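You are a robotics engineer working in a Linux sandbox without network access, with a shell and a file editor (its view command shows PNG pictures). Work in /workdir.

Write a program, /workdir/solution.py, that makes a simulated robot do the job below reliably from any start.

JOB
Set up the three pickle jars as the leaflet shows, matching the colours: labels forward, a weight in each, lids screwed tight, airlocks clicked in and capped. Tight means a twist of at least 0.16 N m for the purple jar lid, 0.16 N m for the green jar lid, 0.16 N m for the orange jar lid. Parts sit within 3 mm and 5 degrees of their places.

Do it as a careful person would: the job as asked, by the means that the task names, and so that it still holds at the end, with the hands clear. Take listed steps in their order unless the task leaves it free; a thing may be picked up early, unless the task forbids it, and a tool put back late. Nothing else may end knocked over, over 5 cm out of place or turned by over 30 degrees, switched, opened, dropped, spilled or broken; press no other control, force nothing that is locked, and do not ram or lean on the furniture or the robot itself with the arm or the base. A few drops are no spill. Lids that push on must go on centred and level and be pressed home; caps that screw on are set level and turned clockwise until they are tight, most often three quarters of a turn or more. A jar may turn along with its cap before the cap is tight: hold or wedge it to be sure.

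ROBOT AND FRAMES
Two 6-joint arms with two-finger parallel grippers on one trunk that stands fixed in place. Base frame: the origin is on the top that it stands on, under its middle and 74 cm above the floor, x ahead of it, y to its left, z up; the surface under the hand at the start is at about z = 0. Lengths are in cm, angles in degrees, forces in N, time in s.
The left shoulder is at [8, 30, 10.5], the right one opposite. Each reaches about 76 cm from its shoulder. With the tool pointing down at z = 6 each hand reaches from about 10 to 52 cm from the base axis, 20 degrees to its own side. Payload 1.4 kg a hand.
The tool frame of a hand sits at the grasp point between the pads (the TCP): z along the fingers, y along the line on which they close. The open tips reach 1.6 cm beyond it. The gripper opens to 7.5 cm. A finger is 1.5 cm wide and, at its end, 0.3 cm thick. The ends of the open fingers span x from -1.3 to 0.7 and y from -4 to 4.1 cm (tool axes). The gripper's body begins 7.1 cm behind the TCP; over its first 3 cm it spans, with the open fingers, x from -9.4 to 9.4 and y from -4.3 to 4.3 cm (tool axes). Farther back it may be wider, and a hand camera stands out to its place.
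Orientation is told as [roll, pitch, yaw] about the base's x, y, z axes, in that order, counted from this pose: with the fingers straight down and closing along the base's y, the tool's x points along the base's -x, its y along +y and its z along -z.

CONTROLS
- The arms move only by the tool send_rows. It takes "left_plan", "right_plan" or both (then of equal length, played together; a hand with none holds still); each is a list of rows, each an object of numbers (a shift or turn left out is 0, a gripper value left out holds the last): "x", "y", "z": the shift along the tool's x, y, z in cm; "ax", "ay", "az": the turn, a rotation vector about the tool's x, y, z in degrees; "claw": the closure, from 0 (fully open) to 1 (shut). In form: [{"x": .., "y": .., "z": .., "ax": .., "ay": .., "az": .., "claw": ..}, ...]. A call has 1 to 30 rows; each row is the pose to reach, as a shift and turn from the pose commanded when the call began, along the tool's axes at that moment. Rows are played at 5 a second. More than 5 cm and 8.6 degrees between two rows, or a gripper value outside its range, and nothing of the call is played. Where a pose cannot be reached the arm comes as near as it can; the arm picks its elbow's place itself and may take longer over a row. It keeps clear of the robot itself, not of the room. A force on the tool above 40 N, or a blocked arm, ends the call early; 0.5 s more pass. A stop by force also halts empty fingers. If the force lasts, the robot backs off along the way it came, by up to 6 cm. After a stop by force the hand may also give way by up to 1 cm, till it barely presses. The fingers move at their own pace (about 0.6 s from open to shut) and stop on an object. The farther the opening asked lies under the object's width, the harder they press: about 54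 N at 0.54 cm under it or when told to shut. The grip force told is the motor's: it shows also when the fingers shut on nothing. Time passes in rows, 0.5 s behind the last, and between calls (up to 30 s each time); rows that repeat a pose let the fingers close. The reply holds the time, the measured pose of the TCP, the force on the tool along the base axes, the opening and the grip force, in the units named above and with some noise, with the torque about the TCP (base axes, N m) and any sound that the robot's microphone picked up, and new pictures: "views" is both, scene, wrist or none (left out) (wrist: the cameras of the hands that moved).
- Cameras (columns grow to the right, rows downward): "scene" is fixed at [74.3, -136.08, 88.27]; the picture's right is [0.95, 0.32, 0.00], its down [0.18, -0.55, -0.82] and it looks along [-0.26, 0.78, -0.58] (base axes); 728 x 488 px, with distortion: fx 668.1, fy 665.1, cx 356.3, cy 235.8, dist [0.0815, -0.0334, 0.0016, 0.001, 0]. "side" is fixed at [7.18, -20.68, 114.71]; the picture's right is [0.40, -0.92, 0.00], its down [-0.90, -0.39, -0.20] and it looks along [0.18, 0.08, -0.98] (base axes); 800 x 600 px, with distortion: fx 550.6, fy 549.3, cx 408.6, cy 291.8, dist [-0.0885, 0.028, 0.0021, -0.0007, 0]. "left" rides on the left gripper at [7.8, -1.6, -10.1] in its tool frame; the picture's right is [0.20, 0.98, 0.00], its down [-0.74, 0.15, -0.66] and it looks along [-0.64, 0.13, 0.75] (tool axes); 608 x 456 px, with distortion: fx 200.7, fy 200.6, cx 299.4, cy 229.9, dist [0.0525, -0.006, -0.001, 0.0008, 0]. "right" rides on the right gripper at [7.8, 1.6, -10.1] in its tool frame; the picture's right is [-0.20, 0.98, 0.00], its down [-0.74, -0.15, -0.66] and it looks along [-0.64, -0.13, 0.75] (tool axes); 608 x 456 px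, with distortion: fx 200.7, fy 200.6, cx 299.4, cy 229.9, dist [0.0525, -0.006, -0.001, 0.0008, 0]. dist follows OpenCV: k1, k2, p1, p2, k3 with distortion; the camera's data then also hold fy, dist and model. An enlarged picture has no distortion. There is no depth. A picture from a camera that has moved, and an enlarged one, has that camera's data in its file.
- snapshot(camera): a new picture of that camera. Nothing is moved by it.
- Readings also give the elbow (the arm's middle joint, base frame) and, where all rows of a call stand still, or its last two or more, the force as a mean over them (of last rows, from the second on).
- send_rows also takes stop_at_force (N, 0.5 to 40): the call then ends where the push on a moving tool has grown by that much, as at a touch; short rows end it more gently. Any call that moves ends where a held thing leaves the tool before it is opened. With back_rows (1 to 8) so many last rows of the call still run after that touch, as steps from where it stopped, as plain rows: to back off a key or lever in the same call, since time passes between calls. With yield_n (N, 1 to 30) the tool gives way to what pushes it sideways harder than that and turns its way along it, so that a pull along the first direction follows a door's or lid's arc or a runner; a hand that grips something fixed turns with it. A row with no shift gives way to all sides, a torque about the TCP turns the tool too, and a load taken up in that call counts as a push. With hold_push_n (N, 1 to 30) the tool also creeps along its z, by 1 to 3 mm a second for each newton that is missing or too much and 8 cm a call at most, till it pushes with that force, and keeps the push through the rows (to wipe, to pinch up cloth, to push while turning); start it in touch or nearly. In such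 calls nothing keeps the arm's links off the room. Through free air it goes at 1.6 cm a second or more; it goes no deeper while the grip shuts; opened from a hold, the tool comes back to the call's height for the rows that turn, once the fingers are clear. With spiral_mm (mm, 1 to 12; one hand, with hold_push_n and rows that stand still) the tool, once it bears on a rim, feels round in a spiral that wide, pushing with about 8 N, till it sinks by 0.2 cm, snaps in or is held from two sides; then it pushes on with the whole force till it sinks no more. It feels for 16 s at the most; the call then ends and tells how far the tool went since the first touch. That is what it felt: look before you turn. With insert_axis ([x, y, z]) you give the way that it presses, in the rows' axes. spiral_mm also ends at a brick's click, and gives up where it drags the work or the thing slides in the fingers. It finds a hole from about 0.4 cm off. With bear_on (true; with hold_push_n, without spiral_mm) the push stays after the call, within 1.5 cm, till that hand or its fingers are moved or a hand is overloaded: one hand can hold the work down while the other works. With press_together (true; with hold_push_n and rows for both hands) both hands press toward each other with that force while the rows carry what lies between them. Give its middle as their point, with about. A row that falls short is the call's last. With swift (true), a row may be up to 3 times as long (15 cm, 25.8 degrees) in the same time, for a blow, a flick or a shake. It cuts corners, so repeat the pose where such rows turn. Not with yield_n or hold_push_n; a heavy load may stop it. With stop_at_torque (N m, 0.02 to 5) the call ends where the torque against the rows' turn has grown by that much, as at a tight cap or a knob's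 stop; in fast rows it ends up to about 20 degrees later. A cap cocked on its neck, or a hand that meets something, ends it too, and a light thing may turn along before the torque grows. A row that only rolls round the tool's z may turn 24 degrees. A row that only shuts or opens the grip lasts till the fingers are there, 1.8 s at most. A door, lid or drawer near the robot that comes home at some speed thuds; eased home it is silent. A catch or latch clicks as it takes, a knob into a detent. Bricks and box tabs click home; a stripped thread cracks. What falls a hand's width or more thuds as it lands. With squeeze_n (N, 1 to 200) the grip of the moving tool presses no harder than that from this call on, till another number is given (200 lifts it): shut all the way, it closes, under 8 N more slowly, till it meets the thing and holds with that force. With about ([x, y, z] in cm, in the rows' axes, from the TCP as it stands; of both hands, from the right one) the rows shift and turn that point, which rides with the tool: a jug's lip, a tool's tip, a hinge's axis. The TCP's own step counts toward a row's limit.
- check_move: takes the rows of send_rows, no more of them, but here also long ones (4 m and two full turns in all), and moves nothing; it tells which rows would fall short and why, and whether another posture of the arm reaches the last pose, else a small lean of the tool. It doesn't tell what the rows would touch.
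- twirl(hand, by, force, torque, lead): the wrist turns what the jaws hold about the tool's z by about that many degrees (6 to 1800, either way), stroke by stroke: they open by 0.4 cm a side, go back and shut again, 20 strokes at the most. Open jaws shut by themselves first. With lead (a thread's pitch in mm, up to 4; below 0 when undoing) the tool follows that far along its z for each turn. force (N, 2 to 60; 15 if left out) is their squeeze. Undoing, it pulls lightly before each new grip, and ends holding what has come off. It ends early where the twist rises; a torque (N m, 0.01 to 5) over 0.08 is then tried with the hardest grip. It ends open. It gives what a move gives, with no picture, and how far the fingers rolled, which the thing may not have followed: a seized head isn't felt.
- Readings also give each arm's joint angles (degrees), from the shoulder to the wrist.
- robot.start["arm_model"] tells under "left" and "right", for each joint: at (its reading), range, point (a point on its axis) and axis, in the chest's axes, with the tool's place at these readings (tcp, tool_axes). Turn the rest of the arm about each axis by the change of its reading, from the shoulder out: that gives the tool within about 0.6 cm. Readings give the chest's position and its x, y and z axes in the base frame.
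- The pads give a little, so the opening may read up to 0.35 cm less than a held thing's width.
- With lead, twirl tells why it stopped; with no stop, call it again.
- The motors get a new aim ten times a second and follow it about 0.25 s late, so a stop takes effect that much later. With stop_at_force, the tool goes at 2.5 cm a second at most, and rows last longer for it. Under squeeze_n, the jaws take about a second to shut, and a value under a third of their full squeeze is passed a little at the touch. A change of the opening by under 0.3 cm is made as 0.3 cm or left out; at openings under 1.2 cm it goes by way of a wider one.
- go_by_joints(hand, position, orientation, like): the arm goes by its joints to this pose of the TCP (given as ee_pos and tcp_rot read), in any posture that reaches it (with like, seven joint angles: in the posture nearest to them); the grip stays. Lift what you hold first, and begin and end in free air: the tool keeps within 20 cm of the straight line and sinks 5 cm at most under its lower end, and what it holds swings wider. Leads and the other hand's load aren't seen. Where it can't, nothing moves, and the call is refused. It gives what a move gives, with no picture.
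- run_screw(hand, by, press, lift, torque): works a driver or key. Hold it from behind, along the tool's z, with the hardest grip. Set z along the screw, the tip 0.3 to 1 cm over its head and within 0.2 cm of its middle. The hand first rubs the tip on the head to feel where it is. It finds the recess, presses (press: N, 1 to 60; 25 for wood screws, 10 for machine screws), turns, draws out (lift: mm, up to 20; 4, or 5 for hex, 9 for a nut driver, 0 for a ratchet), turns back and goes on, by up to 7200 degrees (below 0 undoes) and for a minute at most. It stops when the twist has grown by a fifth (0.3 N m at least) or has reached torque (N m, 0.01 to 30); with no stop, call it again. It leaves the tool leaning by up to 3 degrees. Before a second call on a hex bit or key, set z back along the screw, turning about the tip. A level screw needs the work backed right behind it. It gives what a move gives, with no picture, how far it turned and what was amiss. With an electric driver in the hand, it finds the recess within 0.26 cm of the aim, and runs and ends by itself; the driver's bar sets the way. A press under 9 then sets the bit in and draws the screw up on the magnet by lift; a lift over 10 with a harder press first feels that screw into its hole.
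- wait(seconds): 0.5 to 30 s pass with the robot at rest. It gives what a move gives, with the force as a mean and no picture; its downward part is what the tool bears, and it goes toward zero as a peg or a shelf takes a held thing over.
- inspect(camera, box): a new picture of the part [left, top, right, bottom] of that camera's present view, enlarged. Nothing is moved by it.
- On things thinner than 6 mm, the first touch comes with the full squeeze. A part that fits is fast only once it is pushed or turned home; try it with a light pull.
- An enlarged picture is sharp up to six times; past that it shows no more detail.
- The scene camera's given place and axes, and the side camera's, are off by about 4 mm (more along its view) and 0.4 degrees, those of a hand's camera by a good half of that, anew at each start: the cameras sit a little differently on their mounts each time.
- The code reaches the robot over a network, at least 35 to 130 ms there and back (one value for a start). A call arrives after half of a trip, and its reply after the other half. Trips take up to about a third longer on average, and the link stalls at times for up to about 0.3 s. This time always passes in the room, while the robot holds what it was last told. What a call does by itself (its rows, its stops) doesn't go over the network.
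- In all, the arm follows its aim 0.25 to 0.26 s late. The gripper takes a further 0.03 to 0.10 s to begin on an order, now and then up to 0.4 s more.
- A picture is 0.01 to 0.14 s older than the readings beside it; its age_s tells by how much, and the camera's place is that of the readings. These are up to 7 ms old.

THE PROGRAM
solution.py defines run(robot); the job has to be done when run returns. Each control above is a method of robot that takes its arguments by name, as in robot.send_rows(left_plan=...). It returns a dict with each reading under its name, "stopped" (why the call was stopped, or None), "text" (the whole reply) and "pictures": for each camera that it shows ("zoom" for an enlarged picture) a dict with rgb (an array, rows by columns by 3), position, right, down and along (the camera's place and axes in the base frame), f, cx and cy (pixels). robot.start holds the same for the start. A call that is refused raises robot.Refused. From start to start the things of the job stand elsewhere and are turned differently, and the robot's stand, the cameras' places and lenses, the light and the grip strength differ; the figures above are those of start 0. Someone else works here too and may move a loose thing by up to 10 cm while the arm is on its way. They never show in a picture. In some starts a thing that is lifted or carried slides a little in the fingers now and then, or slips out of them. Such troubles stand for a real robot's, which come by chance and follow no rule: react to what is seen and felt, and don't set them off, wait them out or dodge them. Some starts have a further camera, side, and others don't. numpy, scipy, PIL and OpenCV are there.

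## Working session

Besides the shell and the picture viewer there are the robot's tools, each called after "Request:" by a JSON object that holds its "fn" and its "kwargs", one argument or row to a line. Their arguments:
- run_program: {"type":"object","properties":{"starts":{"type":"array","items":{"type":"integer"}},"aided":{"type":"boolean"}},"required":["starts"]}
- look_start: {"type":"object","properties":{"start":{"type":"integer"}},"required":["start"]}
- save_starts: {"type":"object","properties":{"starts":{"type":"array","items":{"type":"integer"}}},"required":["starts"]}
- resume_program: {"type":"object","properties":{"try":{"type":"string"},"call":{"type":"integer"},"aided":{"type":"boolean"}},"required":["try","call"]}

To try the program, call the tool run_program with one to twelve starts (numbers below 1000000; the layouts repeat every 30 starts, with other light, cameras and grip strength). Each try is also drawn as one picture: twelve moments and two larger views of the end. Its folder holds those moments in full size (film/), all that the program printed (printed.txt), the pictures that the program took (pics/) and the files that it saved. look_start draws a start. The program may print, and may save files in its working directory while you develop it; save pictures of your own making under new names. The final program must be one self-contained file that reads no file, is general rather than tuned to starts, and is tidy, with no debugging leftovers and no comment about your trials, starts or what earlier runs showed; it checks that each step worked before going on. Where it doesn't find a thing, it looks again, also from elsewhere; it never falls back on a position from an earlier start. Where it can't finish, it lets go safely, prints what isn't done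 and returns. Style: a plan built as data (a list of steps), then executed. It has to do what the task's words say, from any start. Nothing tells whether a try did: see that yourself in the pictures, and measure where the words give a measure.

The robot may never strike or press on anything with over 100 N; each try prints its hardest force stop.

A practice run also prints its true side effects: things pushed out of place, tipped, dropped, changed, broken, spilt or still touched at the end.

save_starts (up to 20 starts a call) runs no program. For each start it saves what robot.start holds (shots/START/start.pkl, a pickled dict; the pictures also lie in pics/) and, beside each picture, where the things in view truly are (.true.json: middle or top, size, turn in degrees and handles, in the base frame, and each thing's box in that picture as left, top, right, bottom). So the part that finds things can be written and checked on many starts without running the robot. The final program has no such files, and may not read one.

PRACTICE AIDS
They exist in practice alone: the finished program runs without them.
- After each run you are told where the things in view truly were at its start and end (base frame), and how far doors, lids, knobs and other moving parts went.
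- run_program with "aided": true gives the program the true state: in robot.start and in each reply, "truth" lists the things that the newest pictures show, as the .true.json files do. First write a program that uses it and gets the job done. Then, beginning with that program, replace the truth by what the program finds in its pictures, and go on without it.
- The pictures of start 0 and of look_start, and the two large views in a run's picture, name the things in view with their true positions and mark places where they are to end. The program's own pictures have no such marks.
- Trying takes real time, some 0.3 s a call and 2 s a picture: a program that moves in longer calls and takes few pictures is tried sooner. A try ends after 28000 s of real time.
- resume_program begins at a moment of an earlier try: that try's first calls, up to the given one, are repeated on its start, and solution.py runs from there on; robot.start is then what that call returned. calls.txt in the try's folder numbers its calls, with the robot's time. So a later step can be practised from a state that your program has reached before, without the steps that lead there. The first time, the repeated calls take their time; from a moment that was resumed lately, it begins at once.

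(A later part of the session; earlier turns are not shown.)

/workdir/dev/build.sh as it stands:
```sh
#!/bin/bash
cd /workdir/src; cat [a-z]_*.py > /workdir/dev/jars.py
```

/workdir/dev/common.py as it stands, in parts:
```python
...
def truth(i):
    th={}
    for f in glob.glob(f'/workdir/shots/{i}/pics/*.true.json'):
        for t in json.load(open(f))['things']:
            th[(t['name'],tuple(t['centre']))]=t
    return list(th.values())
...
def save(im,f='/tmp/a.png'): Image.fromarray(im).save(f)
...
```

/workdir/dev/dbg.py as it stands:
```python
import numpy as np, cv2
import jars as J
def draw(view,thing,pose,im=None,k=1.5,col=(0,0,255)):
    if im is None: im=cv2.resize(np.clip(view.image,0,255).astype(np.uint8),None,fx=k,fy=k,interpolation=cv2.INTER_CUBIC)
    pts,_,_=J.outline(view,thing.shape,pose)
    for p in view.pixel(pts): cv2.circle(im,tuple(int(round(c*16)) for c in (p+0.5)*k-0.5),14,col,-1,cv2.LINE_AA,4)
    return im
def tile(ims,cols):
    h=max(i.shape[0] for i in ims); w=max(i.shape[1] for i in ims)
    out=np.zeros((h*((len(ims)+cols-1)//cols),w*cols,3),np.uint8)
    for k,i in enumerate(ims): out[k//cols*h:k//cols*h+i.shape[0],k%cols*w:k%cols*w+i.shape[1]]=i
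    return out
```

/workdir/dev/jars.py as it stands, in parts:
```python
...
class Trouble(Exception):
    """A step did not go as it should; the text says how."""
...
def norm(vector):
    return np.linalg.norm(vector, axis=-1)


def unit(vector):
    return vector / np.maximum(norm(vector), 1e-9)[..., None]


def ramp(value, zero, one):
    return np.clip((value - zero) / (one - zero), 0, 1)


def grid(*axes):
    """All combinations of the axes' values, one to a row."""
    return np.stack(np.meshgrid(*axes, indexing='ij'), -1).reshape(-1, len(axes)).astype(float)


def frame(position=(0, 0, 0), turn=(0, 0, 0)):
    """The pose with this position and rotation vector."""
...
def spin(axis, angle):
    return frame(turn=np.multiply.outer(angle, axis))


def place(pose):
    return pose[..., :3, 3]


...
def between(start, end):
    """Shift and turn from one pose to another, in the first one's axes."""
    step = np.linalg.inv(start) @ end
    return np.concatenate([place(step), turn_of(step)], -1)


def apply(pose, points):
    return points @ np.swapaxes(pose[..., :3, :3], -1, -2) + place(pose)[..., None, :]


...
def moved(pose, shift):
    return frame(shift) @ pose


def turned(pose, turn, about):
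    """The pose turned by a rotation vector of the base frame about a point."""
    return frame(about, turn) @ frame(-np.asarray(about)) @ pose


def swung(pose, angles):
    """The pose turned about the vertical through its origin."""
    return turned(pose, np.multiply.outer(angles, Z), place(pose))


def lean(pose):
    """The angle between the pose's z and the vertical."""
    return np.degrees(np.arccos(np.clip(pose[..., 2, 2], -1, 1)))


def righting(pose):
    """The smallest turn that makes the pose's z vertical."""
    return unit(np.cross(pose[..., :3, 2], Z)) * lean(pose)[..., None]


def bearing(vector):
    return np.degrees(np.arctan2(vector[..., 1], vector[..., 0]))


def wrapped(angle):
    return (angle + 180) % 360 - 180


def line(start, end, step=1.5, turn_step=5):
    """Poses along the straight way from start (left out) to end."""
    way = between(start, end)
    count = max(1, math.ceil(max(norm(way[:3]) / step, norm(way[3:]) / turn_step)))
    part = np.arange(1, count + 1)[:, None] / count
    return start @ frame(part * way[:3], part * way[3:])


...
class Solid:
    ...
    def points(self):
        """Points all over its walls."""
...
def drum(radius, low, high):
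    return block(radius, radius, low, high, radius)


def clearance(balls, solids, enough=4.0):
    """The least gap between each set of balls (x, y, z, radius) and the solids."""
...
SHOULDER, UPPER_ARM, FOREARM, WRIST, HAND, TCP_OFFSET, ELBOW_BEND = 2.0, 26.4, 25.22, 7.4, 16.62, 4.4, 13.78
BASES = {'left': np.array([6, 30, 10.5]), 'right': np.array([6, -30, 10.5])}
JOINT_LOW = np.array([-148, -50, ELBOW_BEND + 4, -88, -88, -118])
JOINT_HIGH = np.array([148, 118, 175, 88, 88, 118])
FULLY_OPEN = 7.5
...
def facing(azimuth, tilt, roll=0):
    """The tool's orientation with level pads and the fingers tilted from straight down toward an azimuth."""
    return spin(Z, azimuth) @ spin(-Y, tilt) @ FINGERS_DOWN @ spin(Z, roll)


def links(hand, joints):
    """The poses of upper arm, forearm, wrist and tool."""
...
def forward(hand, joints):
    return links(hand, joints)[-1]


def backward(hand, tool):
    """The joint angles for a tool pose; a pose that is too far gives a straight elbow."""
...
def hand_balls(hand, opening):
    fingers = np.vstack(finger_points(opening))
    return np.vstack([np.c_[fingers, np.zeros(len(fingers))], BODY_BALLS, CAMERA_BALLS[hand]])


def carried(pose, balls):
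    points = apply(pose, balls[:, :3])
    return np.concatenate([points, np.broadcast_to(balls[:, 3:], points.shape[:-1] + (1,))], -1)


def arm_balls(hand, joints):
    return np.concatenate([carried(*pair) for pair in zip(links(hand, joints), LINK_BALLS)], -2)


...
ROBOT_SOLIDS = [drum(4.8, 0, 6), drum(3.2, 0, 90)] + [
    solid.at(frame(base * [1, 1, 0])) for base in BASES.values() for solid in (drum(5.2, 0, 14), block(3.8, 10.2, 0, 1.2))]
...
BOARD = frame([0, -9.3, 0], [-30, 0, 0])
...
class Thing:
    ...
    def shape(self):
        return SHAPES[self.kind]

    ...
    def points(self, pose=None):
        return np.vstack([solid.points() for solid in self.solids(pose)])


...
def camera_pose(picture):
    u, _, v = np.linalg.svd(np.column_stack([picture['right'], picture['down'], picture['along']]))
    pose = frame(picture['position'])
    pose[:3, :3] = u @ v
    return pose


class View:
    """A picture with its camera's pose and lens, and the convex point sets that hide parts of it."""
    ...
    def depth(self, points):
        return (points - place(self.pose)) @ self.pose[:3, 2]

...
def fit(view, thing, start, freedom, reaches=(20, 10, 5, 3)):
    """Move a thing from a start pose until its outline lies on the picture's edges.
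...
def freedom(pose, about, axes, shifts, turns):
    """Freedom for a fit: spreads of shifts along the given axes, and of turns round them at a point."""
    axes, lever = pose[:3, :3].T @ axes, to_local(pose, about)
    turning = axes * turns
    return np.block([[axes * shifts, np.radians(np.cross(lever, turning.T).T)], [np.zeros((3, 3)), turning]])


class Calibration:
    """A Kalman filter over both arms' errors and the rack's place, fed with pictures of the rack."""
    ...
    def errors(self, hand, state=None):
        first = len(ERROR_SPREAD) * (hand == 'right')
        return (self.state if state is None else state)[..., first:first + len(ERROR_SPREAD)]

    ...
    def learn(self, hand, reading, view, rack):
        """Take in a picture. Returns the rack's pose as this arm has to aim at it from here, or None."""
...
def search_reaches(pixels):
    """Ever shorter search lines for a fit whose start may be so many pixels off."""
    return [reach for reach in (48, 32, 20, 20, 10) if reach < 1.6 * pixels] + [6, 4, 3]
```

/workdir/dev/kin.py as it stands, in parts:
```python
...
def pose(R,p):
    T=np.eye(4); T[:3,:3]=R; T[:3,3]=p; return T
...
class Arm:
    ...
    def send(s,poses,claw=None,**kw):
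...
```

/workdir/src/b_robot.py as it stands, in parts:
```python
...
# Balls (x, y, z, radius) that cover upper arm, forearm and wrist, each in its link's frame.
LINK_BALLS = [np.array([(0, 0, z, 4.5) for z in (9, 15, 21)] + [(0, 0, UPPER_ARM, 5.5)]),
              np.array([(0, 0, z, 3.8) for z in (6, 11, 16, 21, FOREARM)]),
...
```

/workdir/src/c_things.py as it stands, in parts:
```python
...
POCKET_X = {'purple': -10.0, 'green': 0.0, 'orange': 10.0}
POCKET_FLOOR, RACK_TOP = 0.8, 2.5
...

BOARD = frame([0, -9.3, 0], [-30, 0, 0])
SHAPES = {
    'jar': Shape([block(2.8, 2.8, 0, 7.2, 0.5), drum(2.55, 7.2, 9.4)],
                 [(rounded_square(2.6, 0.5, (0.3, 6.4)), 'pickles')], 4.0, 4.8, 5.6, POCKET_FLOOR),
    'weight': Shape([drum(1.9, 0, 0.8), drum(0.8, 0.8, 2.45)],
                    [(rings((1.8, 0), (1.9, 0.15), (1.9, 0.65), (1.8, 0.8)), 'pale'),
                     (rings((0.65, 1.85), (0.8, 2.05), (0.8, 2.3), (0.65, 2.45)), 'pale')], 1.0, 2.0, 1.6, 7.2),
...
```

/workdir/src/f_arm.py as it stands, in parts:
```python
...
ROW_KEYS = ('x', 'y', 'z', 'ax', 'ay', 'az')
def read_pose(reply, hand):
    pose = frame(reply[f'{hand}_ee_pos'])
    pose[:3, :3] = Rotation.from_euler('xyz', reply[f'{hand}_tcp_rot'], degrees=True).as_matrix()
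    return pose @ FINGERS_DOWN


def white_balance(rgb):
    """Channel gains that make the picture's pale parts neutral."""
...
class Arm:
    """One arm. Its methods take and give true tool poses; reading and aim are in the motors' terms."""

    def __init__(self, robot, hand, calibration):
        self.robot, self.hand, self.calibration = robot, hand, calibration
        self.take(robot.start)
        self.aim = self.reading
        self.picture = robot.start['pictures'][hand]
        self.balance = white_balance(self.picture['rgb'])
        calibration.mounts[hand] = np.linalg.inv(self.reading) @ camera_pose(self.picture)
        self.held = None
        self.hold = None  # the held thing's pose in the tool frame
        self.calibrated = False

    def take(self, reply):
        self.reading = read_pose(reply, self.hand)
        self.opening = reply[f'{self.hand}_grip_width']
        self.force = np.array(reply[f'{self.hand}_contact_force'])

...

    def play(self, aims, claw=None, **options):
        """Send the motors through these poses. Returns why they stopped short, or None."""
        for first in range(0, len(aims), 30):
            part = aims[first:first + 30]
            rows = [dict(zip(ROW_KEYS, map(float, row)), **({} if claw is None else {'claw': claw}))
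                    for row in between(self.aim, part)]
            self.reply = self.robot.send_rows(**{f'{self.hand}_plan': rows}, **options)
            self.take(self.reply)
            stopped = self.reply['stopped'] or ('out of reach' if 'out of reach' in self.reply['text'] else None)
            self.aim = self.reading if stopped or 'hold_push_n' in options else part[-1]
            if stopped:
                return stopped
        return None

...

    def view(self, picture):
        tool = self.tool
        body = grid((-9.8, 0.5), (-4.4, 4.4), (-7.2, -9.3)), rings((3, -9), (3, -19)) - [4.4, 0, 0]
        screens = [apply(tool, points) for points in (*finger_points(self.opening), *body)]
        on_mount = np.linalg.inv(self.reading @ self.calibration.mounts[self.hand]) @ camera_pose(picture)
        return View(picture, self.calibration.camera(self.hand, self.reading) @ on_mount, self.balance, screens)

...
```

```bash
cd /workdir/src && python - <<'EOF'
s=open('f_arm.py').read()
a=s.index('    def play(self'); b=s.index('    def view(self')
s=s[:a]+'''    def send(self, rows, **options):
        self.reply = self.robot.send_rows(**{f'{self.hand}_plan': rows}, **options)
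        self.take(self.reply)
        return self.reply['stopped']

    def follow(self, tools, **options):
        """Go through these poses. Returns why the arm stopped short, or None."""
        aims = forward(self.hand, self.calibration.joints(self.hand, tools))
        while len(aims):
            aims = np.concatenate([line(self.reading, aims[0], 4, 8), aims[1:]])
            rows = [dict(zip(ROW_KEYS, map(float, row))) for row in between(self.reading, aims[:30])]
            if self.send(rows, **options):
                return self.reply['stopped']
            aims = aims[30:]
        return None

    def move(self, tool, step=1.0, **options):
        return self.follow(line(self.tool, tool, step), **options)

    def settle(self, tool, tolerance=0.05):
        """Go to a pose close by, and correct until the readings agree with it."""
        for _ in range(6):
            if norm(place(self.tool) - place(tool)) < tolerance and norm(between(self.tool, tool)[3:]) < 1:
                return
            if self.move(tool):
                raise Trouble('the arm was stopped while lining up')

    def set_opening(self, width):
        self.send([{'claw': float(np.clip(1 - width / FULLY_OPEN, 0, 1))}] * 2)

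    def shut(self, squeeze):
        self.send([{'claw': 1.0}] * 5, squeeze_n=squeeze)

'''+s[b:]
s=s.replace("        self.aim = self.reading\n","").replace("reading and aim are in the motors' terms","its reading is what the motors tell")
open('f_arm.py','w').write(s)
EOF
cat > g_planning.py <<'EOF'
# ---------------------------------------------------------------- planning

AZIMUTHS = np.arange(0, 360, 10.0)
RISE = {'jar': 7.5, 'weight': 4.5, 'lid': 4.0, 'airlock': 4.5, 'cap': 4.0}
OPENING = {'jar': 7.5, 'weight': 3.6, 'lid': 7.5, 'airlock': 4.8, 'cap': 5.6}


def grasps(thing):
    """The tool poses that can hold a thing, in the thing's frame, and how little each is liked."""
    if thing.kind == 'airlock':
        tilts = np.r_[60:141:5, -140:-39:5]
        azimuths, liking = np.full(len(tilts), 180), 0.03 * np.abs(tilts)
    else:
        lowest, best = {'jar': (-10, 20), 'weight': (5, 22), 'lid': (-20, 10), 'cap': (-20, 15)}[thing.kind]
        azimuths, tilts = grid((0, 90, 180, 270) if thing.kind == 'jar' else (0,), np.r_[lowest:46:5, 48, 51]).T
        liking = 0.03 * np.abs(tilts - best)
    return frame(thing.shape.grip_z * Z) @ facing(azimuths, tilts) @ frame(-Z), liking


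def likenesses(thing, pose):
    """The pose and those that look the same."""
    return swung(pose, AZIMUTHS) if thing.kind != 'jar' and lean(pose) < 10 else pose[None]


def resting(thing, spot, yaws):
    """The poses of a thing that lies on the table with its middle over a spot."""
    if thing.kind == 'airlock':
        return frame([*spot, thing.shape.grip_width / 2], yaws[:, None] * Z) @ spin(-Y, 90) @ frame(-thing.shape.middle * Z)
    return frame([*spot, 0], yaws[:, None] * Z)


def hardship(arm, tools, opening, solids, load=None, least=0.35, easy=2.0):
    """How awkward each tool pose is: 0 with room all round, infinite out of reach or nearer than least to anything."""
    stack = tools.reshape(-1, 4, 4)
    joints = arm.calibration.joints(arm.hand, stack)
    room = np.minimum(joints - JOINT_LOW, JOINT_HIGH - joints).min(-1)
    cost = np.where(room > 1.5, ramp(room, 12, 0) + np.abs(joints[:, 4:]) @ [0.005, 0.003], np.inf)
    cost[(np.abs(joints[:, 4]) > 75) | (joints[:, 1] < -35)] = np.inf
    able = np.flatnonzero(np.isfinite(cost))
    for some in np.array_split(able, 1 + len(able) // 400) if len(able) else ():
        gap = least_gap(arm, stack[some], joints[some], opening, solids, load, easy)
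        cost[some] += np.where(gap < least, np.inf, 4 * ramp(gap, easy, 0) ** 2)
    return cost.reshape(tools.shape[:-2])


def least_gap(arm, tools, joints, opening, solids, load, enough):
    own = hand_balls(arm.hand, opening)
    hand = carried(tools, own if load is None else np.vstack([own, np.c_[load, np.zeros(len(load))]]))
    balls = np.concatenate([hand, arm_balls(arm.hand, joints)], 1)
    over_table = balls[..., 2] - balls[..., 3]
    over_table[:, np.flatnonzero(own[:, 2] > 0)] += 1.0
    from_upper_arm = apply(np.linalg.inv(links(arm.hand, joints)[0]), hand[..., :3])
    from_upper_arm[..., 2] -= np.clip(from_upper_arm[..., 2], 0, UPPER_ARM)
    return np.min([clearance(balls, solids, enough), over_table.min(1),
                   (norm(from_upper_arm) - hand[..., 3] - 4.5).min(1)], 0)


def grasp_costs(arm, thing, poses, solids):
    """How awkward it is to come down on a thing at each of these poses with each grasp."""
    holds, liking = grasps(thing)
    tools = poses[:, None] @ holds
    cost = np.zeros(tools.shape[:2]) + liking
    for share in (0, 1, 0.5):
        able = np.isfinite(cost)
        raised = moved(tools[able], share * RISE[thing.kind] * Z)
        cost[able] += hardship(arm, raised, OPENING[thing.kind], solids) * (1 if share == 0 else 0.3)
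    return cost


def within_limits(arm, tools):
    joints = np.clip(backward(arm.hand, tools), JOINT_LOW + 5, JOINT_HIGH - 5)
    return forward(arm.hand, joints)


def leg(arm, start, end):
    """Poses along the joints' straight way between two poses, with an upright load kept upright."""
    first, last = backward(arm.hand, start), backward(arm.hand, end)
    count = math.ceil(max(np.abs(last - first).max() / 5, norm(place(end) - place(start)) / 2, 1))
    while True:
        tools = forward(arm.hand, np.linspace(first, last, count + 1))
        if arm.held and arm.held.kind != 'airlock' and count > 1:
            inner = tools[1:-1]
            tools[1:-1] = within_limits(arm, turned(inner, righting(inner @ arm.hold), place(inner)))
        steps = between(tools[:-1], tools[1:])
        excess = max(norm(steps[:, :3]).max() / 2.8, norm(steps[:, 3:]).max() / 7)
        if excess <= 1 or count > 150:
            return tools[1:]
        count = math.ceil(count * excess)


def route(arm, goal, solids, random):
    """The best of several ways from where the tool is to a goal, or None."""
    start = arm.tool
    load = arm.held.points(arm.hold) if arm.held else None

    def gaps(tools):
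        return least_gap(arm, tools, backward(arm.hand, tools), arm.opening, solids, load, 3.0)

    def rate(stops):
        stops = [start, *stops, goal]
        tools = np.concatenate([leg(arm, *pair)[np.r_[:999]. clip(max=0)[:0]] if False else leg(arm, *pair) for pair in zip(stops, stops[1:])])
        gap = gaps(tools)
        from_ends = norm(place(tools)[:, None] - place(ends))
        if (gap < np.minimum(1.5, (end_gaps + 0.25 * from_ends).min(1) - 0.15)).any():
            return np.inf, tools
        if arm.held and arm.held.kind == 'jar' and lean(tools @ arm.hold).max() > 12 + lean(start @ arm.hold):
            return np.inf, tools
        height = 0.1 * place(tools)[:, 2].max() if arm.held else 0
        return 0.03 * len(tools) + height + 0.5 * (ramp(gap, 3, 0) ** 2).sum(), tools

    def above(tool, z, inward=0.0):
        outward = unit((place(tool) - BASES[arm.hand]) * [1, 1, 0])
        return within_limits(arm, moved(tool, max(0, z - place(tool)[2]) * Z - inward * outward))

    ends = np.array([start, goal])
    end_gaps, top = gaps(ends), place(ends)[:, 2].max()
    ways = [rate([])] + [rate([above(start, top + more), above(goal, top + more)]) for more in (0.5, 3, 6, 10, 15, 22)]
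    for _ in range(60):
        if min(cost for cost, _ in ways) < np.inf:
            return min(ways, key=lambda way: way[0])[1]
        z, inward = top + random.uniform(2, 25), random.uniform(-8, 20, 2)
        ways = [rate([above(start, place(start)[2] + random.uniform(0, 8)), above(start, z, inward[0]),
                      above(goal, z, inward[1]), above(goal, place(goal)[2] + random.uniform(0, 8))])]
    return None


EOF
python - <<'EOF'
s=open('g_planning.py').read()
s=s.replace("leg(arm, *pair)[np.r_[:999]. clip(max=0)[:0]] if False else leg(arm, *pair) for","leg(arm, *pair) for")
open('g_planning.py','w').write(s)
EOF
/workdir/dev/build.sh; cd /workdir; cat > /tmp/lf.py <<'EOF'
import sys; sys.path.insert(0,'/workdir/dev')
from common import load,save,truth
from jars import *
import dbg,jars
np.set_printoptions(precision=2,suppress=True,linewidth=200)
ims=[]
for i in (0,3,5,29):
    s=load(i); t=[t for t in truth(i) if t['name']=='leaflet'][0]
    th=Thing('leaflet',None,frame([*t['centre'][:2],0],t['yaw']*Z))
    for c in ('side','scene'):
        p=s['pictures'][c]; v=View(p,camera_pose(p),white_balance(p['rgb']))
        im=dbg.draw(v,th,th.pose,k=1)
        f=fit(v,th,th.pose,freedom(th.pose,th.middle,th.pose[:3,:3],[1,1,1],[5,0.1,2]))
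        print(i,c,f.quality,between(th.pose@BOARD,f.pose@BOARD))
        if i in(0,3): ims.append(dbg.draw(v,th,f.pose,im,k=1,col=(255,0,0)))
save(dbg.tile(ims,2))
EOF
python /tmp/lf.py
```

```text
0 side 0.9513531122130027 [ 0.52 -0.27  0.04  0.89 -0.09  0.09]
0 scene 0.9458517003157589 [-1.39 -1.06 -0.73  0.24 -0.44  1.24]
3 side 0.9518097624645269 [ 0.46 -0.46 -0.02  0.89 -0.04  0.07]
3 scene 0.9492815914748601 [ 0.19 -0.23 -0.19  0.4  -0.23  0.62]
5 side 0.8351806933457085 [ 0.46 -0.13  0.42  0.84  0.13 -0.17]
5 scene 0.7045202913938258 [-0.78 -0.03  0.75 -0.09 -0.04  0.36]
29 side 0.9516013906648176 [ 0.56 -0.02 -0.3   1.02 -0.2   0.33]
29 scene 0.9505994373256682 [ 0.47 -0.15  0.21  0.5  -0.33  0.75]
```

View /tmp/a.png

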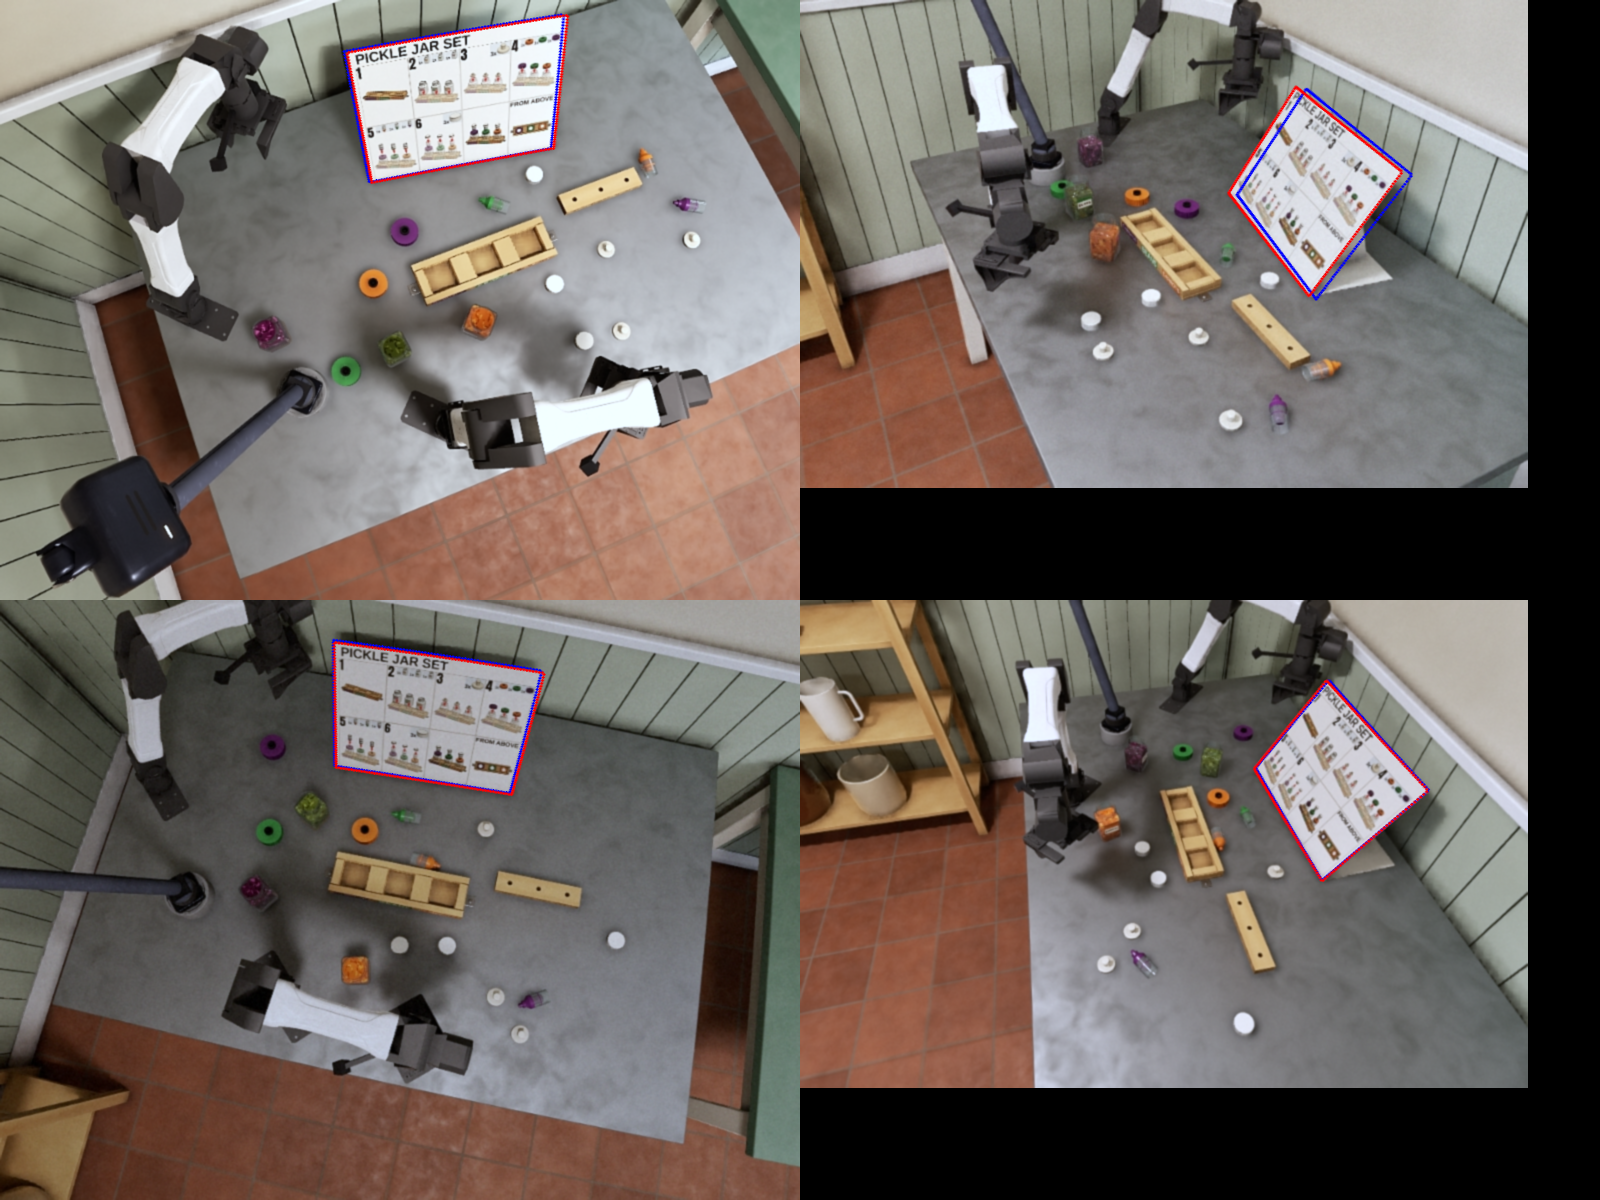

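```bash
cd /workdir/src && sed -i 's/^BOARD = frame(\[0, -9.3, 0\], \[-30, 0, 0\])/BOARD = frame([0, -9.5, 0], [-29, 0, 0])/' c_things.py && cat > h_bench.py <<'EOF'
# ---------------------------------------------------------------- the work top: what is where, and getting about

class Bench:
    def __init__(self, robot):
        self.robot = robot
        self.calibration = Calibration({})
        self.arms = {hand: Arm(robot, hand, self.calibration) for hand in BASES}
        self.things = []
        self.random = np.random.default_rng(0)

    def find(self, kind, colour=None):
        return [thing for thing in self.things if thing.kind == kind and colour in (None, thing.colour)]

    def solids(self, arm, without=()):
        """All that this arm has to keep clear of."""
        other = next(other for other in self.arms.values() if other is not arm)
        balls = np.vstack([arm_balls(other.hand, other.joints), carried(other.tool, np.array([(-3, 0, -8, 12.0)]))])
        return (ROBOT_SOLIDS + [drum(radius, -radius, radius).at(frame(middle)) for *middle, radius in balls]
                + [solid for thing in self.things if thing is not arm.held and thing not in without
                   for solid in thing.solids()])

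    def travel(self, arm, goal):
        way = route(arm, goal, self.solids(arm), self.random)
        if way is None:
            raise Trouble(f'the {arm.hand} arm has no clear way')
        stopped = arm.follow(way)
        if not stopped and norm(place(arm.tool) - place(goal)) > 0.3:
            stopped = arm.move(goal)
        if stopped or norm(place(arm.tool) - place(goal)) > 1.5:
            raise Trouble(f'the {arm.hand} arm did not get there: {stopped}')

    def viewpoint(self, arm, point, distance, azimuth, tilt):
        """A tool pose with a clear view of a point, about so far ahead of the fingers and pointing about so."""
        heading = bearing(point - BASES[arm.hand])
        azimuths, tilts, distances = grid(heading + np.arange(-120, 121, 15), np.arange(-10, 71, 10),
                                          distance * np.array([1, 0.7, 1.4, 2])).T
        tools = frame(point) @ facing(azimuths, tilts) @ frame(-distances[:, None] * Z)
        solids = self.solids(arm)
        least = 1.5 if arm.calibrated else 3.5
        cost = hardship(arm, tools, arm.opening, solids, least=least, easy=least + 1.5)
        cost += np.abs(wrapped(azimuths - azimuth)) / 25 + np.abs(tilts - tilt) / 15 + 2 * np.abs(np.log(distances / distance))
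        able = np.flatnonzero(np.isfinite(cost))
        if not len(able):
            raise Trouble(f'the {arm.hand} arm cannot get a view of it')
        eyes = place(tools[able] @ self.calibration.mounts[arm.hand])
        rays = point + np.linspace(0.05, 1, 20)[:, None] * (eyes[:, None] - point)
        others = [solid for solid in solids if solid.distance(point) > 1.0]
        cost[able] += 5 * ramp(clearance(np.pad(rays, ((0, 0), (0, 0), (0, 1))), others), 2, 0)
        return tools[cost.argmin()]

    def screened(self, view, thing, below=None):
        """The view, with the other things as what may hide this one."""
        for other in self.things:
            if other is not thing and other.kind not in ('rack', 'stand') and view.depth(other.middle) > 0:
                points = other.points()
                if below is not None:
                    points[:, 2] = np.maximum(points[:, 2], below)
                view.screens.append(points)
        return view

    def sight_rack(self, arm):
        """The rack's pose as the arm has to aim at it from here, or None; each sighting improves the calibration."""
        rack, = self.find('rack')
        view = arm.look()
        if arm.held:
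            arm.held.pose = arm.tool @ arm.hold
        local = self.calibration.learn(arm.hand, arm.reading, self.screened(view, rack, RACK_TOP), rack)
        rack.pose = self.calibration.rack()
        return local

    def calibrate(self, arm):
        """Look at the rack with the wrist in many postures."""
        rack, = self.find('rack')
        sightings = 0
        for along, distance, azimuth, tilt in ((0, 20, 0, 35), (0, 16, -60, 25), (-6, 12, -90, 45), (6, 12, -20, 55),
                                               (-5, 12, 0, 10), (6, 12, 50, 45), (0, 16, 90, 25), (0, 14, 20, 20)):
            point = place(rack.pose @ frame([along, 0, 2]))
            self.travel(arm, self.viewpoint(arm, point, distance, bearing(point - BASES[arm.hand]) + azimuth, tilt))
            sightings += self.sight_rack(arm) is not None
        if sightings < 4:
            raise Trouble(f'the {arm.hand} hand camera does not make out the rack')
        arm.calibrated = True

    def measure(self, arm, thing, doubt=1.0):
        """Measure a thing that lies before the hand's camera, within about doubt of where it was. True if it is there."""
        middle = thing.middle
        view = self.screened(arm.look(middle + (thing.points() - middle) * (1.1 + 0.5 * doubt)), thing)
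        turns = [0.01, 0.01, 0.01] if thing.kind not in ('jar', 'airlock') else [0.3, 0.3, 4 * doubt]
        leeway = freedom(thing.pose, middle, np.eye(3), [doubt, doubt, 0.3], turns)
        found = fit(view, thing, thing.pose, leeway, search_reaches(2 * doubt * view.focal[0] / view.depth(middle)))
        if found.quality < 0.5:
            return False
        thing.pose = found.pose
        return True

    def measure_held(self, arm):
        """Measure how the held thing sits in the fingers. True if it is seen there."""
        thing = arm.held
        thing.pose = arm.tool @ arm.hold
        view = arm.look(thing.middle + (thing.points() - thing.middle) * 1.3)
        tool = arm.tool
        leeway = freedom(thing.pose, place(tool @ frame(Z)), tool[:3, :3], [0.3, 0.15, 0.3], [0.4, 2.0, 0.4])
        found = fit(view, thing, thing.pose, leeway, (32, 20, 10, 6, 4))
        if found.quality < 0.45:
            return False
        thing.pose, arm.hold = found.pose, np.linalg.inv(tool) @ found.pose
        return True


EOF
/workdir/dev/build.sh
cat > /workdir/dev/harness.py <<'EOF'
import sys, os, time, pickle, numpy as np, cv2
sys.path.insert(0,'/workdir/dev')
import jars as J, dbg
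from PIL import Image
np.set_printoptions(precision=2,suppress=True,linewidth=220)
cv2.setNumThreads(1)
NAMES={'jar of cabbage':('jar','purple'),'jar of beans':('jar','green'),'jar of carrots':('jar','orange'),'pickle weight':('weight',None),'airlock cap':('cap',None),'leaflet':('leaflet',None),'airlock stand':('stand',None)}
for c in J.COLOURS: NAMES[c+' jar lid']=('lid',c); NAMES[c+' airlock']=('airlock',c)
def from_truth(t):
    k,c=NAMES[t['name']]; x,y,z=t['centre']
    if k=='airlock':
        T=J.frame([x,y,z],t['yaw']*J.Z)@J.spin(J.Y,t['tilt'])@J.spin(J.Z,180)@J.frame(-3.35*J.Z)
    else: T=J.frame([x,y,t['foot_top_z'][0]],t['yaw']*J.Z)
    return J.Thing(k,c,T)
class Proxy:
    def __init__(s,robot,n=0):
        s.robot=robot; s.start=robot.start; s.Refused=robot.Refused; s.n=n; s.truth=robot.start.get('truth') or []; s.log=open('log.txt','a'); s.last=None
    def say(s,*a):
        print(f'[{s.n}]',*a,file=s.log,flush=True)
    def __getattr__(s,name):
        f=getattr(s.robot,name)
        def call(**kw):
            r=f(**kw); s.n+=1; s.last=r
            if r.get('pictures') and r.get('truth'): s.truth=r['truth']
            extra=[l for l in r['text'].split('\n') if l and not l.startswith(('t:','left_','right_','chest','right joints allow','left joints allow','truth'))]
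            if name not in('snapshot','inspect'):
                h='left' if 'left_plan' in kw or kw.get('hand')=='left' else 'right'
                o={k:(v if not k.endswith('plan') else len(v)) for k,v in kw.items()}
                s.say(name,o,'t',r.get('t'),'pos',r.get(h+'_ee_pos'),'F',r.get(h+'_mean force') or r.get(h+'_contact_force'),'T',r.get(h+'_ft_torque'),'w',r.get(h+'_grip_width'),r.get(h+'_finger_force'),*(['STOP',r['stopped']] if r['stopped'] else []),*extra)
            return r
        return call
    def true(s,thing):
        c=[t for t in s.truth if NAMES.get(t['name'])==(thing.kind,thing.colour)]
        if not c: return None
        return min(c,key=lambda t:np.linalg.norm(np.array(t['centre'])-thing.middle))
def hook(P,save_views=True):
    of=J.fit
    os.makedirs('fits',exist_ok=True); cnt=[0]
    def fit(view,thing,start,freedom,reaches=(20,10,5,3)):
        f=of(view,thing,start,freedom,reaches)
        t=P.true(thing); cnt[0]+=1
        mid=J.place(f.pose)+f.pose[:3,2]*{'jar':4.7,'weight':1.225}.get(thing.kind,thing.shape.middle)
        P.say('  fit',thing,'q %.2f'%f.quality,f.seen,'moved',J.between(start,f.pose),'at',mid,'lean %.1f'%J.lean(f.pose),*(['err',mid-t['centre'],'tilt',t['tilt'],'yaw',t['yaw'],'%.1f'%J.bearing(f.pose[:3,2 if thing.kind=='airlock' else 0])] if t else []))
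        if save_views:
            im=dbg.draw(view,thing,start,k=1,col=(255,0,0)); im=dbg.draw(view,thing,f.pose,im,k=1)
            Image.fromarray(im).save(f'fits/{P.n:04d}_{cnt[0]:03d}_{thing.kind}.jpg',quality=90)
            v=J.View.__new__(J.View); v.__dict__.update(view.__dict__); v.image=np.clip(view.image,0,255).round().astype(np.uint8)
            pickle.dump((v,thing,start,freedom,reaches,t),open(f'fits/{P.n:04d}_{cnt[0]:03d}_{thing.kind}.pkl','wb'))
        return f
    J.fit=fit
def checkpoint(P,B,name,extra=None):
    B.robot=None
    for a in B.arms.values(): a.robot=None
    pickle.dump((P.n,B,extra),open(f'cp_{name}.pkl','wb')); B.robot=P
    for a in B.arms.values(): a.robot=P
    P.say('CHECKPOINT',name); print('checkpoint',name,P.n)
def restore(robot,path):
    n,B,extra=pickle.load(open(path,'rb')); P=Proxy(robot,n); B.robot=P
    for a in B.arms.values(): a.robot=P
    return P,B,extra
EOF
cat > /workdir/dev/exp.py <<'EOF'
from harness import *
from jars import *
def choose(B,arm,thing,goal):
    holds,_=grasps(thing)
    A=likenesses(thing,thing.pose); G=likenesses(thing,goal)
    a=grasp_costs(arm,thing,A,B.solids(arm,[thing]))
    rackless=[t for t in B.things if t.kind=='jar' and thing.kind=='weight' and t.pocket and norm((place(t.pose)-place(goal))[:2])<1]
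    g=grasp_costs(arm,thing,G,B.solids(arm,[thing]+rackless))
    k=(a.min(0)+g.min(0)).argmin()
    return A[a[:,k].argmin()],holds[k],G[g[:,k].argmin()],a[:,k].min(),g[:,k].min()
def pick(P,B,arm,thing,at,grasp,squeeze):
    thing.pose=at; up=RISE[thing.kind]*Z
    arm.set_opening(OPENING[thing.kind])
    B.travel(arm,moved(thing.pose@grasp,up))
    for k in range(2):
        P.say('measured',B.measure(arm,thing,0.8/(1+2*k)))
        arm.settle(moved(thing.pose@grasp,up),0.15)
    arm.move(thing.pose@grasp,0.6); arm.settle(thing.pose@grasp,0.15)
    arm.shut(squeeze)
    arm.held=thing; arm.hold=np.linalg.inv(arm.tool)@thing.pose
    P.say('hold',between(np.linalg.inv(grasp),arm.hold))
    arm.hold[1,3]-=apply(arm.hold,np.array([thing.shape.grip_z*Z]))[0,1]
    arm.move(moved(arm.tool,up))
    P.say('held',B.measure_held(arm))
def line_up(P,B,arm,goal,heights):
    rack,=B.find('rack'); rel=np.linalg.inv(rack.pose)@goal
    B.travel(arm,moved(goal@np.linalg.inv(arm.hold),heights[0]*Z))
    for h in heights[1:]:
        B.measure_held(arm); loc=B.sight_rack(arm)
        P.say('local',None if loc is None else between(rack.pose,loc))
        goal=(rack.pose if loc is None else loc)@rel
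        arm.settle(moved(goal@np.linalg.inv(arm.hold),h*Z))
    return goal
def seat(B,kind,colour):
    rack,=B.find('rack'); return rack.pose@frame([POCKET_X[colour],0,SHAPES[kind].seat])
def look(P,arm,thing,name=None):
    v=arm.look(); t=P.true(thing); P.say('TRUE',t,'believed',(arm.tool@arm.hold@frame(thing.shape.middle*Z))[:3,3] if arm.held else None)
    return t
def release(P,B,arm,thing,rise=None):
    arm.set_opening(min(7.5,thing.shape.grip_width+(0.6 if thing.kind=='weight' else 1.6))); thing.pose=arm.tool@arm.hold; arm.held=None
    arm.move(moved(arm.tool,(rise or RISE[thing.kind])*Z)); return look(P,arm,thing)
EOF
cat > /workdir/solution.py <<'EOF'
import sys; sys.path.insert(0,'/workdir/dev')
from exp import *
def run(robot):
    P=Proxy(robot); hook(P); B=Bench(P); R=B.arms['right']
    import common
    B.things=[from_truth(t) for t in common.truth(0)]
    B.calibration.state[-3:]=[40.6,-23.7,-45]
    B.things+=[Thing('rack',None,B.calibration.rack()),Thing('stand',None,frame([65.5,-41,0],-45*Z))]
    B.calibrate(R); P.say('cal',B.calibration.errors('right'),B.calibration.state[-3:])
    checkpoint(P,B,'cal')
    for c in ('orange','green'):
        jar,=B.find('jar',c); best=None
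        for k in range(4):
            r=choose(B,R,jar,seat(B,'jar',c)@spin(Z,90*k))
            if best is None or r[3]+r[4]<best[3]+best[4]: best=r
        at,g,goal,c1,c2=best; P.say('plan',c1,c2,lean(g))
        pick(P,B,R,jar,at,g,200)
        goal=line_up(P,B,R,goal,(4,2.3,2.3))
        look(P,R,jar)
        for h in (1.5,1.0,0.5,0.0,-0.2):
            R.move(moved(goal@np.linalg.inv(R.hold),h*Z),0.25); P.say('h',h,place(R.tool@R.hold)-place(goal))
        look(P,R,jar)
        release(P,B,R,jar); jar.pose=goal; jar.pocket=c
    checkpoint(P,B,'jars')
    for c in ('orange','green'):
        goal=seat(B,'weight',c)
        w=min([t for t in B.find('weight') if not t.pocket],key=lambda t:norm(t.middle-BASES['right']))
        at,g,goal,c1,c2=choose(B,R,w,goal); P.say('plan',c1,c2,lean(g))
        pick(P,B,R,w,at,g,200)
        goal=line_up(P,B,R,goal,(5,3.6,3.6))
        look(P,R,w)
        for h in (2.5,1.0,0.3,0.0):
            R.move(moved(goal@np.linalg.inv(R.hold),h*Z),0.4); P.say('h',h,place(R.tool@R.hold)-place(goal))
        look(P,R,w)
        release(P,B,R,w); w.pose=goal; w.pocket=c
    checkpoint(P,B,'weights')
    c='orange'; lid,=B.find('lid',c)
    at,g,goal,c1,c2=choose(B,R,lid,seat(B,'lid',c)); P.say('plan',c1,c2,lean(g))
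    pick(P,B,R,lid,at,g,200)
    goal=line_up(P,B,R,goal,(4,2.1,2.1)); look(P,R,lid)
    checkpoint(P,B,'lid',goal)
    for h in (1.5,1.2,0.9,0.6,0.3,0.0):
        R.move(moved(goal@np.linalg.inv(R.hold),h*Z),0.25); P.say('h',h,place(R.tool@R.hold)-place(goal))
        look(P,R,lid)
EOF
```

```text
(no output)
```

Request:
{"fn": "run_program", "kwargs": {
  "starts": [0],
  "aided": true
}}

```text
start 0: the program crashed; ended at 0 s after 0 calls; force stops 0; side effects: none; picture: runs/007_start0/film.png
truly, at the start (base frame, cm): jar of cabbage middle [8.0, 10.7, 4.7], turned 140.0 degrees; pickle weight middle [53.6, -46.8, 1.2], turned 169.0 degrees; airlock cap middle [63.4, -26.2, 0.8], turned 118.0 degrees; jar of beans middle [15.3, -13.6, 4.7], turned 51.0 degrees; pickle weight middle [38.0, -55.8, 1.2], turned -143.0 degrees; airlock cap middle [41.7, -39.0, 0.8], turned -31.0 degrees; jar of carrots middle [27.1, -27.2, 4.7], turned -179.0 degrees; pickle weight middle [63.5, -63.9, 1.2], turned 16.0 degrees; airlock cap middle [32.8, -49.0, 0.8], turned 42.0 degrees; purple jar lid middle [39.6, -5.2, 1.2], turned -95.0 degrees; purple airlock middle [70.7, -60.4, 1.5], turned -75.0 degrees; green jar lid middle [7.3, -6.1, 1.2], turned -118.0 degrees; green airlock middle [53.1, -20.4, 1.5], turned -85.0 degrees; orange jar lid middle [26.4, -3.7, 1.2], turned -146.0 degrees; orange airlock middle [76.5, -48.5, 1.5], turned -142.0 degrees; leaflet middle [67.4, -5.4, 13.3], turned -55.0 degrees
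truly, at the end (base frame, cm): jar of cabbage middle [8.0, 10.7, 4.7], turned 140.0 degrees; pickle weight middle [53.6, -46.8, 1.2], turned 169.0 degrees; airlock cap middle [63.4, -26.2, 0.8], turned 118.0 degrees; jar of beans middle [15.3, -13.6, 4.7], turned 51.0 degrees; pickle weight middle [38.0, -55.8, 1.2], turned -143.0 degrees; airlock cap middle [41.7, -39.0, 0.8], turned -31.0 degrees; jar of carrots middle [27.1, -27.2, 4.7], turned -179.0 degrees; pickle weight middle [63.5, -63.9, 1.2], turned 16.0 degrees; airlock cap middle [32.8, -49.0, 0.8], turned 42.0 degrees; purple jar lid middle [39.6, -5.2, 1.2], turned -95.0 degrees; purple airlock middle [70.7, -60.4, 1.5], turned -75.0 degrees; green jar lid middle [7.3, -6.1, 1.2], turned -118.0 degrees; green airlock middle [53.1, -20.4, 1.5], turned -85.0 degrees; orange jar lid middle [26.4, -3.7, 1.2], turned -146.0 degrees; orange airlock middle [76.5, -48.5, 1.5], turned -142.0 degrees; leaflet middle [67.4, -5.4, 13.3], turned -55.0 degrees
Traceback (most recent call last):
  File "solution.py", line 9, in run
    B.calibrate(R); P.say('cal',B.calibration.errors('right'),B.calibration.state[-3:])
    ~~~~~~~~~~~^^^
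  File "/workdir/dev/jars.py", line 910, in calibrate
    self.travel(arm, self.viewpoint(arm, point, distance, bearing(point - BASES[arm.hand]) + azimuth, tilt))
                     ~~~~~~~~~~~~~~^^^^^^^^^^^^^^^^^^^^^^^^^^^^^^^^^^^^^^^^^^^^^^^^^^^^^^^^^^^^^^^^^^^^^^^^
  File "/workdir/dev/jars.py", line 876, in viewpoint
    raise Trouble(f'the {arm.hand} arm cannot get a view of it')
jars.Trouble: the right arm cannot get a view of it
```

```bash
cd /workdir/src && sed -i 's/for z in (9, 15, 21)\] + /for z in (16, 21)] + /' b_robot.py && ../dev/build.sh && cd .. && cat > dev/mock.py <<'EOF'
import numpy as np, copy, jars as J, common
from scipy.spatial.transform import Rotation
class Mock:
    class Refused(Exception): pass
    def __init__(s,i):
        s.start=common.load(i); s.T={h:J.read_pose(s.start,h) for h in J.BASES}; s.w={h:7.5 for h in J.BASES}; s.rows=0; s.calls=0
        s.mount={h:np.linalg.inv(s.T[h])@J.camera_pose(s.start['pictures'][h]) for h in J.BASES}
    def reply(s):
        r={'stopped':None,'text':'','t':s.rows/5+s.calls/2}
        for h,T in s.T.items():
            r[h+'_ee_pos']=T[:3,3].round(2).tolist(); r[h+'_tcp_rot']=Rotation.from_matrix((T@J.FINGERS_DOWN)[:3,:3]).as_euler('xyz',degrees=True).round(1).tolist()
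            r[h+'_grip_width']=s.w[h]; r[h+'_contact_force']=[0,0,0]
        return r
    def send_rows(s,**kw):
        s.calls+=1
        for h in J.BASES:
            rows=kw.get(h+'_plan')
            if rows:
                assert len(rows)<=30
                v=np.array([[0]*6]+[[r.get(k,0) for k in J.ROW_KEYS] for r in rows]); Ts=s.T[h]@J.frame(v[:,:3],v[:,3:])
                d=J.between(Ts[:-1],Ts[1:]); assert J.norm(d[:,:3]).max()<=5 and J.norm(d[:,3:]).max()<=8.6,d
                s.T[h]=Ts[-1]; s.rows+=len(rows)
                if 'claw' in rows[-1]: s.w[h]=7.5*(1-rows[-1]['claw'])
        return s.reply()
    def pic(s,cam):
        p=dict(s.start['pictures'][cam])
        if cam in s.T:
            C=s.T[cam]@s.mount[cam]; p.update(position=C[:3,3],right=C[:3,0],down=C[:3,1],along=C[:3,2])
        return p
    def snapshot(s,camera): return dict(s.reply(),pictures={camera:s.pic(camera)})
    def inspect(s,camera,box): return dict(s.reply(),pictures={'zoom':s.pic(camera)})
EOF
mkdir -p /tmp/w && cd /tmp/w && cat > /tmp/t.py <<'EOF'
import sys,time; sys.path.insert(0,'/workdir/dev'); sys.path.insert(0,'/workdir')
import mock, solution, jars
jars.Calibration.learn=lambda s,*a: s.rack()
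import harness; solution.hook=lambda P:None
jars.Bench.measure=lambda *a:True; jars.Bench.measure_held=lambda *a:True
solution.checkpoint=lambda *a:None
t=time.time(); m=mock.Mock(0); solution.run(m); print(time.time()-t,m.rows,m.calls)
EOF
rm -f log.txt; python /tmp/t.py; grep plan\  log.txt
```

```text
1.8316090106964111 487 75
[16] plan 0.05212898183973879 0.32486888903197014 160.0
[35] plan 0.4691863736980798 0.3816541095133864 165.0
[54] plan 0.09130869487930655 0.08990296360619983 160.0
[72] plan 0.07174437828008584 0.09583603533959731 160.0
[90] plan 0.14196195727732538 0.8772573005932297 170.00000000000003
```

Request:
{"fn": "run_program", "kwargs": {
  "starts": [0],
  "aided": true
}}

```text
start 0: the program crashed; ended at 4 s after 2 calls; force stops 0; side effects: none; picture: runs/008_start0/film.png
truly, at the start (base frame, cm): jar of cabbage middle [8.0, 10.7, 4.7], turned 140.0 degrees; pickle weight middle [53.6, -46.8, 1.2], turned 169.0 degrees; airlock cap middle [63.4, -26.2, 0.8], turned 118.0 degrees; jar of beans middle [15.3, -13.6, 4.7], turned 51.0 degrees; pickle weight middle [38.0, -55.8, 1.2], turned -143.0 degrees; airlock cap middle [41.7, -39.0, 0.8], turned -31.0 degrees; jar of carrots middle [27.1, -27.2, 4.7], turned -179.0 degrees; pickle weight middle [63.5, -63.9, 1.2], turned 16.0 degrees; airlock cap middle [32.8, -49.0, 0.8], turned 42.0 degrees; purple jar lid middle [39.6, -5.2, 1.2], turned -95.0 degrees; purple airlock middle [70.7, -60.4, 1.5], turned -75.0 degrees; green jar lid middle [7.3, -6.1, 1.2], turned -118.0 degrees; green airlock middle [53.1, -20.4, 1.5], turned -85.0 degrees; orange jar lid middle [26.4, -3.7, 1.2], turned -146.0 degrees; orange airlock middle [76.5, -48.5, 1.5], turned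 -142.0 degrees; leaflet middle [67.4, -5.4, 13.3], turned -55.0 degrees
truly, at the end (base frame, cm): jar of cabbage middle [8.0, 10.7, 4.7], turned 140.0 degrees; pickle weight middle [53.6, -46.8, 1.2], turned 169.0 degrees; airlock cap middle [63.4, -26.2, 0.8], turned 118.0 degrees; jar of beans middle [15.3, -13.6, 4.7], turned 51.0 degrees; pickle weight middle [38.0, -55.8, 1.2], turned -143.0 degrees; airlock cap middle [41.7, -39.0, 0.8], turned -31.0 degrees; jar of carrots middle [27.1, -27.2, 4.7], turned -179.0 degrees; pickle weight middle [63.5, -63.9, 1.2], turned 16.0 degrees; airlock cap middle [32.8, -49.0, 0.8], turned 42.0 degrees; purple jar lid middle [39.6, -5.2, 1.2], turned -95.0 degrees; purple airlock middle [70.7, -60.4, 1.5], turned -75.0 degrees; green jar lid middle [7.3, -6.1, 1.2], turned -118.0 degrees; green airlock middle [53.1, -20.4, 1.5], turned -85.0 degrees; orange jar lid middle [26.4, -3.7, 1.2], turned -146.0 degrees; orange airlock middle [76.5, -48.5, 1.5], turned -142.0 degrees; leaflet middle [67.4, -5.4, 13.3], turned -55.0 degrees
Traceback (most recent call last):
  File "solution.py", line 9, in run
    B.calibrate(R); P.say('cal',B.calibration.errors('right'),B.calibration.state[-3:])
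    ~~~~~~~~~~~^^^
  File "/workdir/dev/jars.py", line 911, in calibrate
    sightings += self.sight_rack(arm) is not None
                 ~~~~~~~~~~~~~~~^^^^^
  File "/workdir/dev/jars.py", line 896, in sight_rack
    view = arm.look()
  File "/workdir/dev/jars.py", line 699, in look
    self.take(reply)
    ~~~~~~~~~^^^^^^^
  File "/workdir/dev/jars.py", line 643, in take
    self.reading = read_pose(reply, self.hand)
                   ~~~~~~~~~^^^^^^^^^^^^^^^^^^
  File "/workdir/dev/jars.py", line 603, in read_pose
    pose = frame(reply[f'{hand}_ee_pos'])
                 ~~~~~^^^^^^^^^^^^^^^^^^
KeyError: 'right_ee_pos'
```

```bash
cd /workdir/runs/008_start0; cut -c1-230 log.txt | grep -v "send_rows {'right_plan': [0-9]*} t" | head -120
```

```text
(no output)
```

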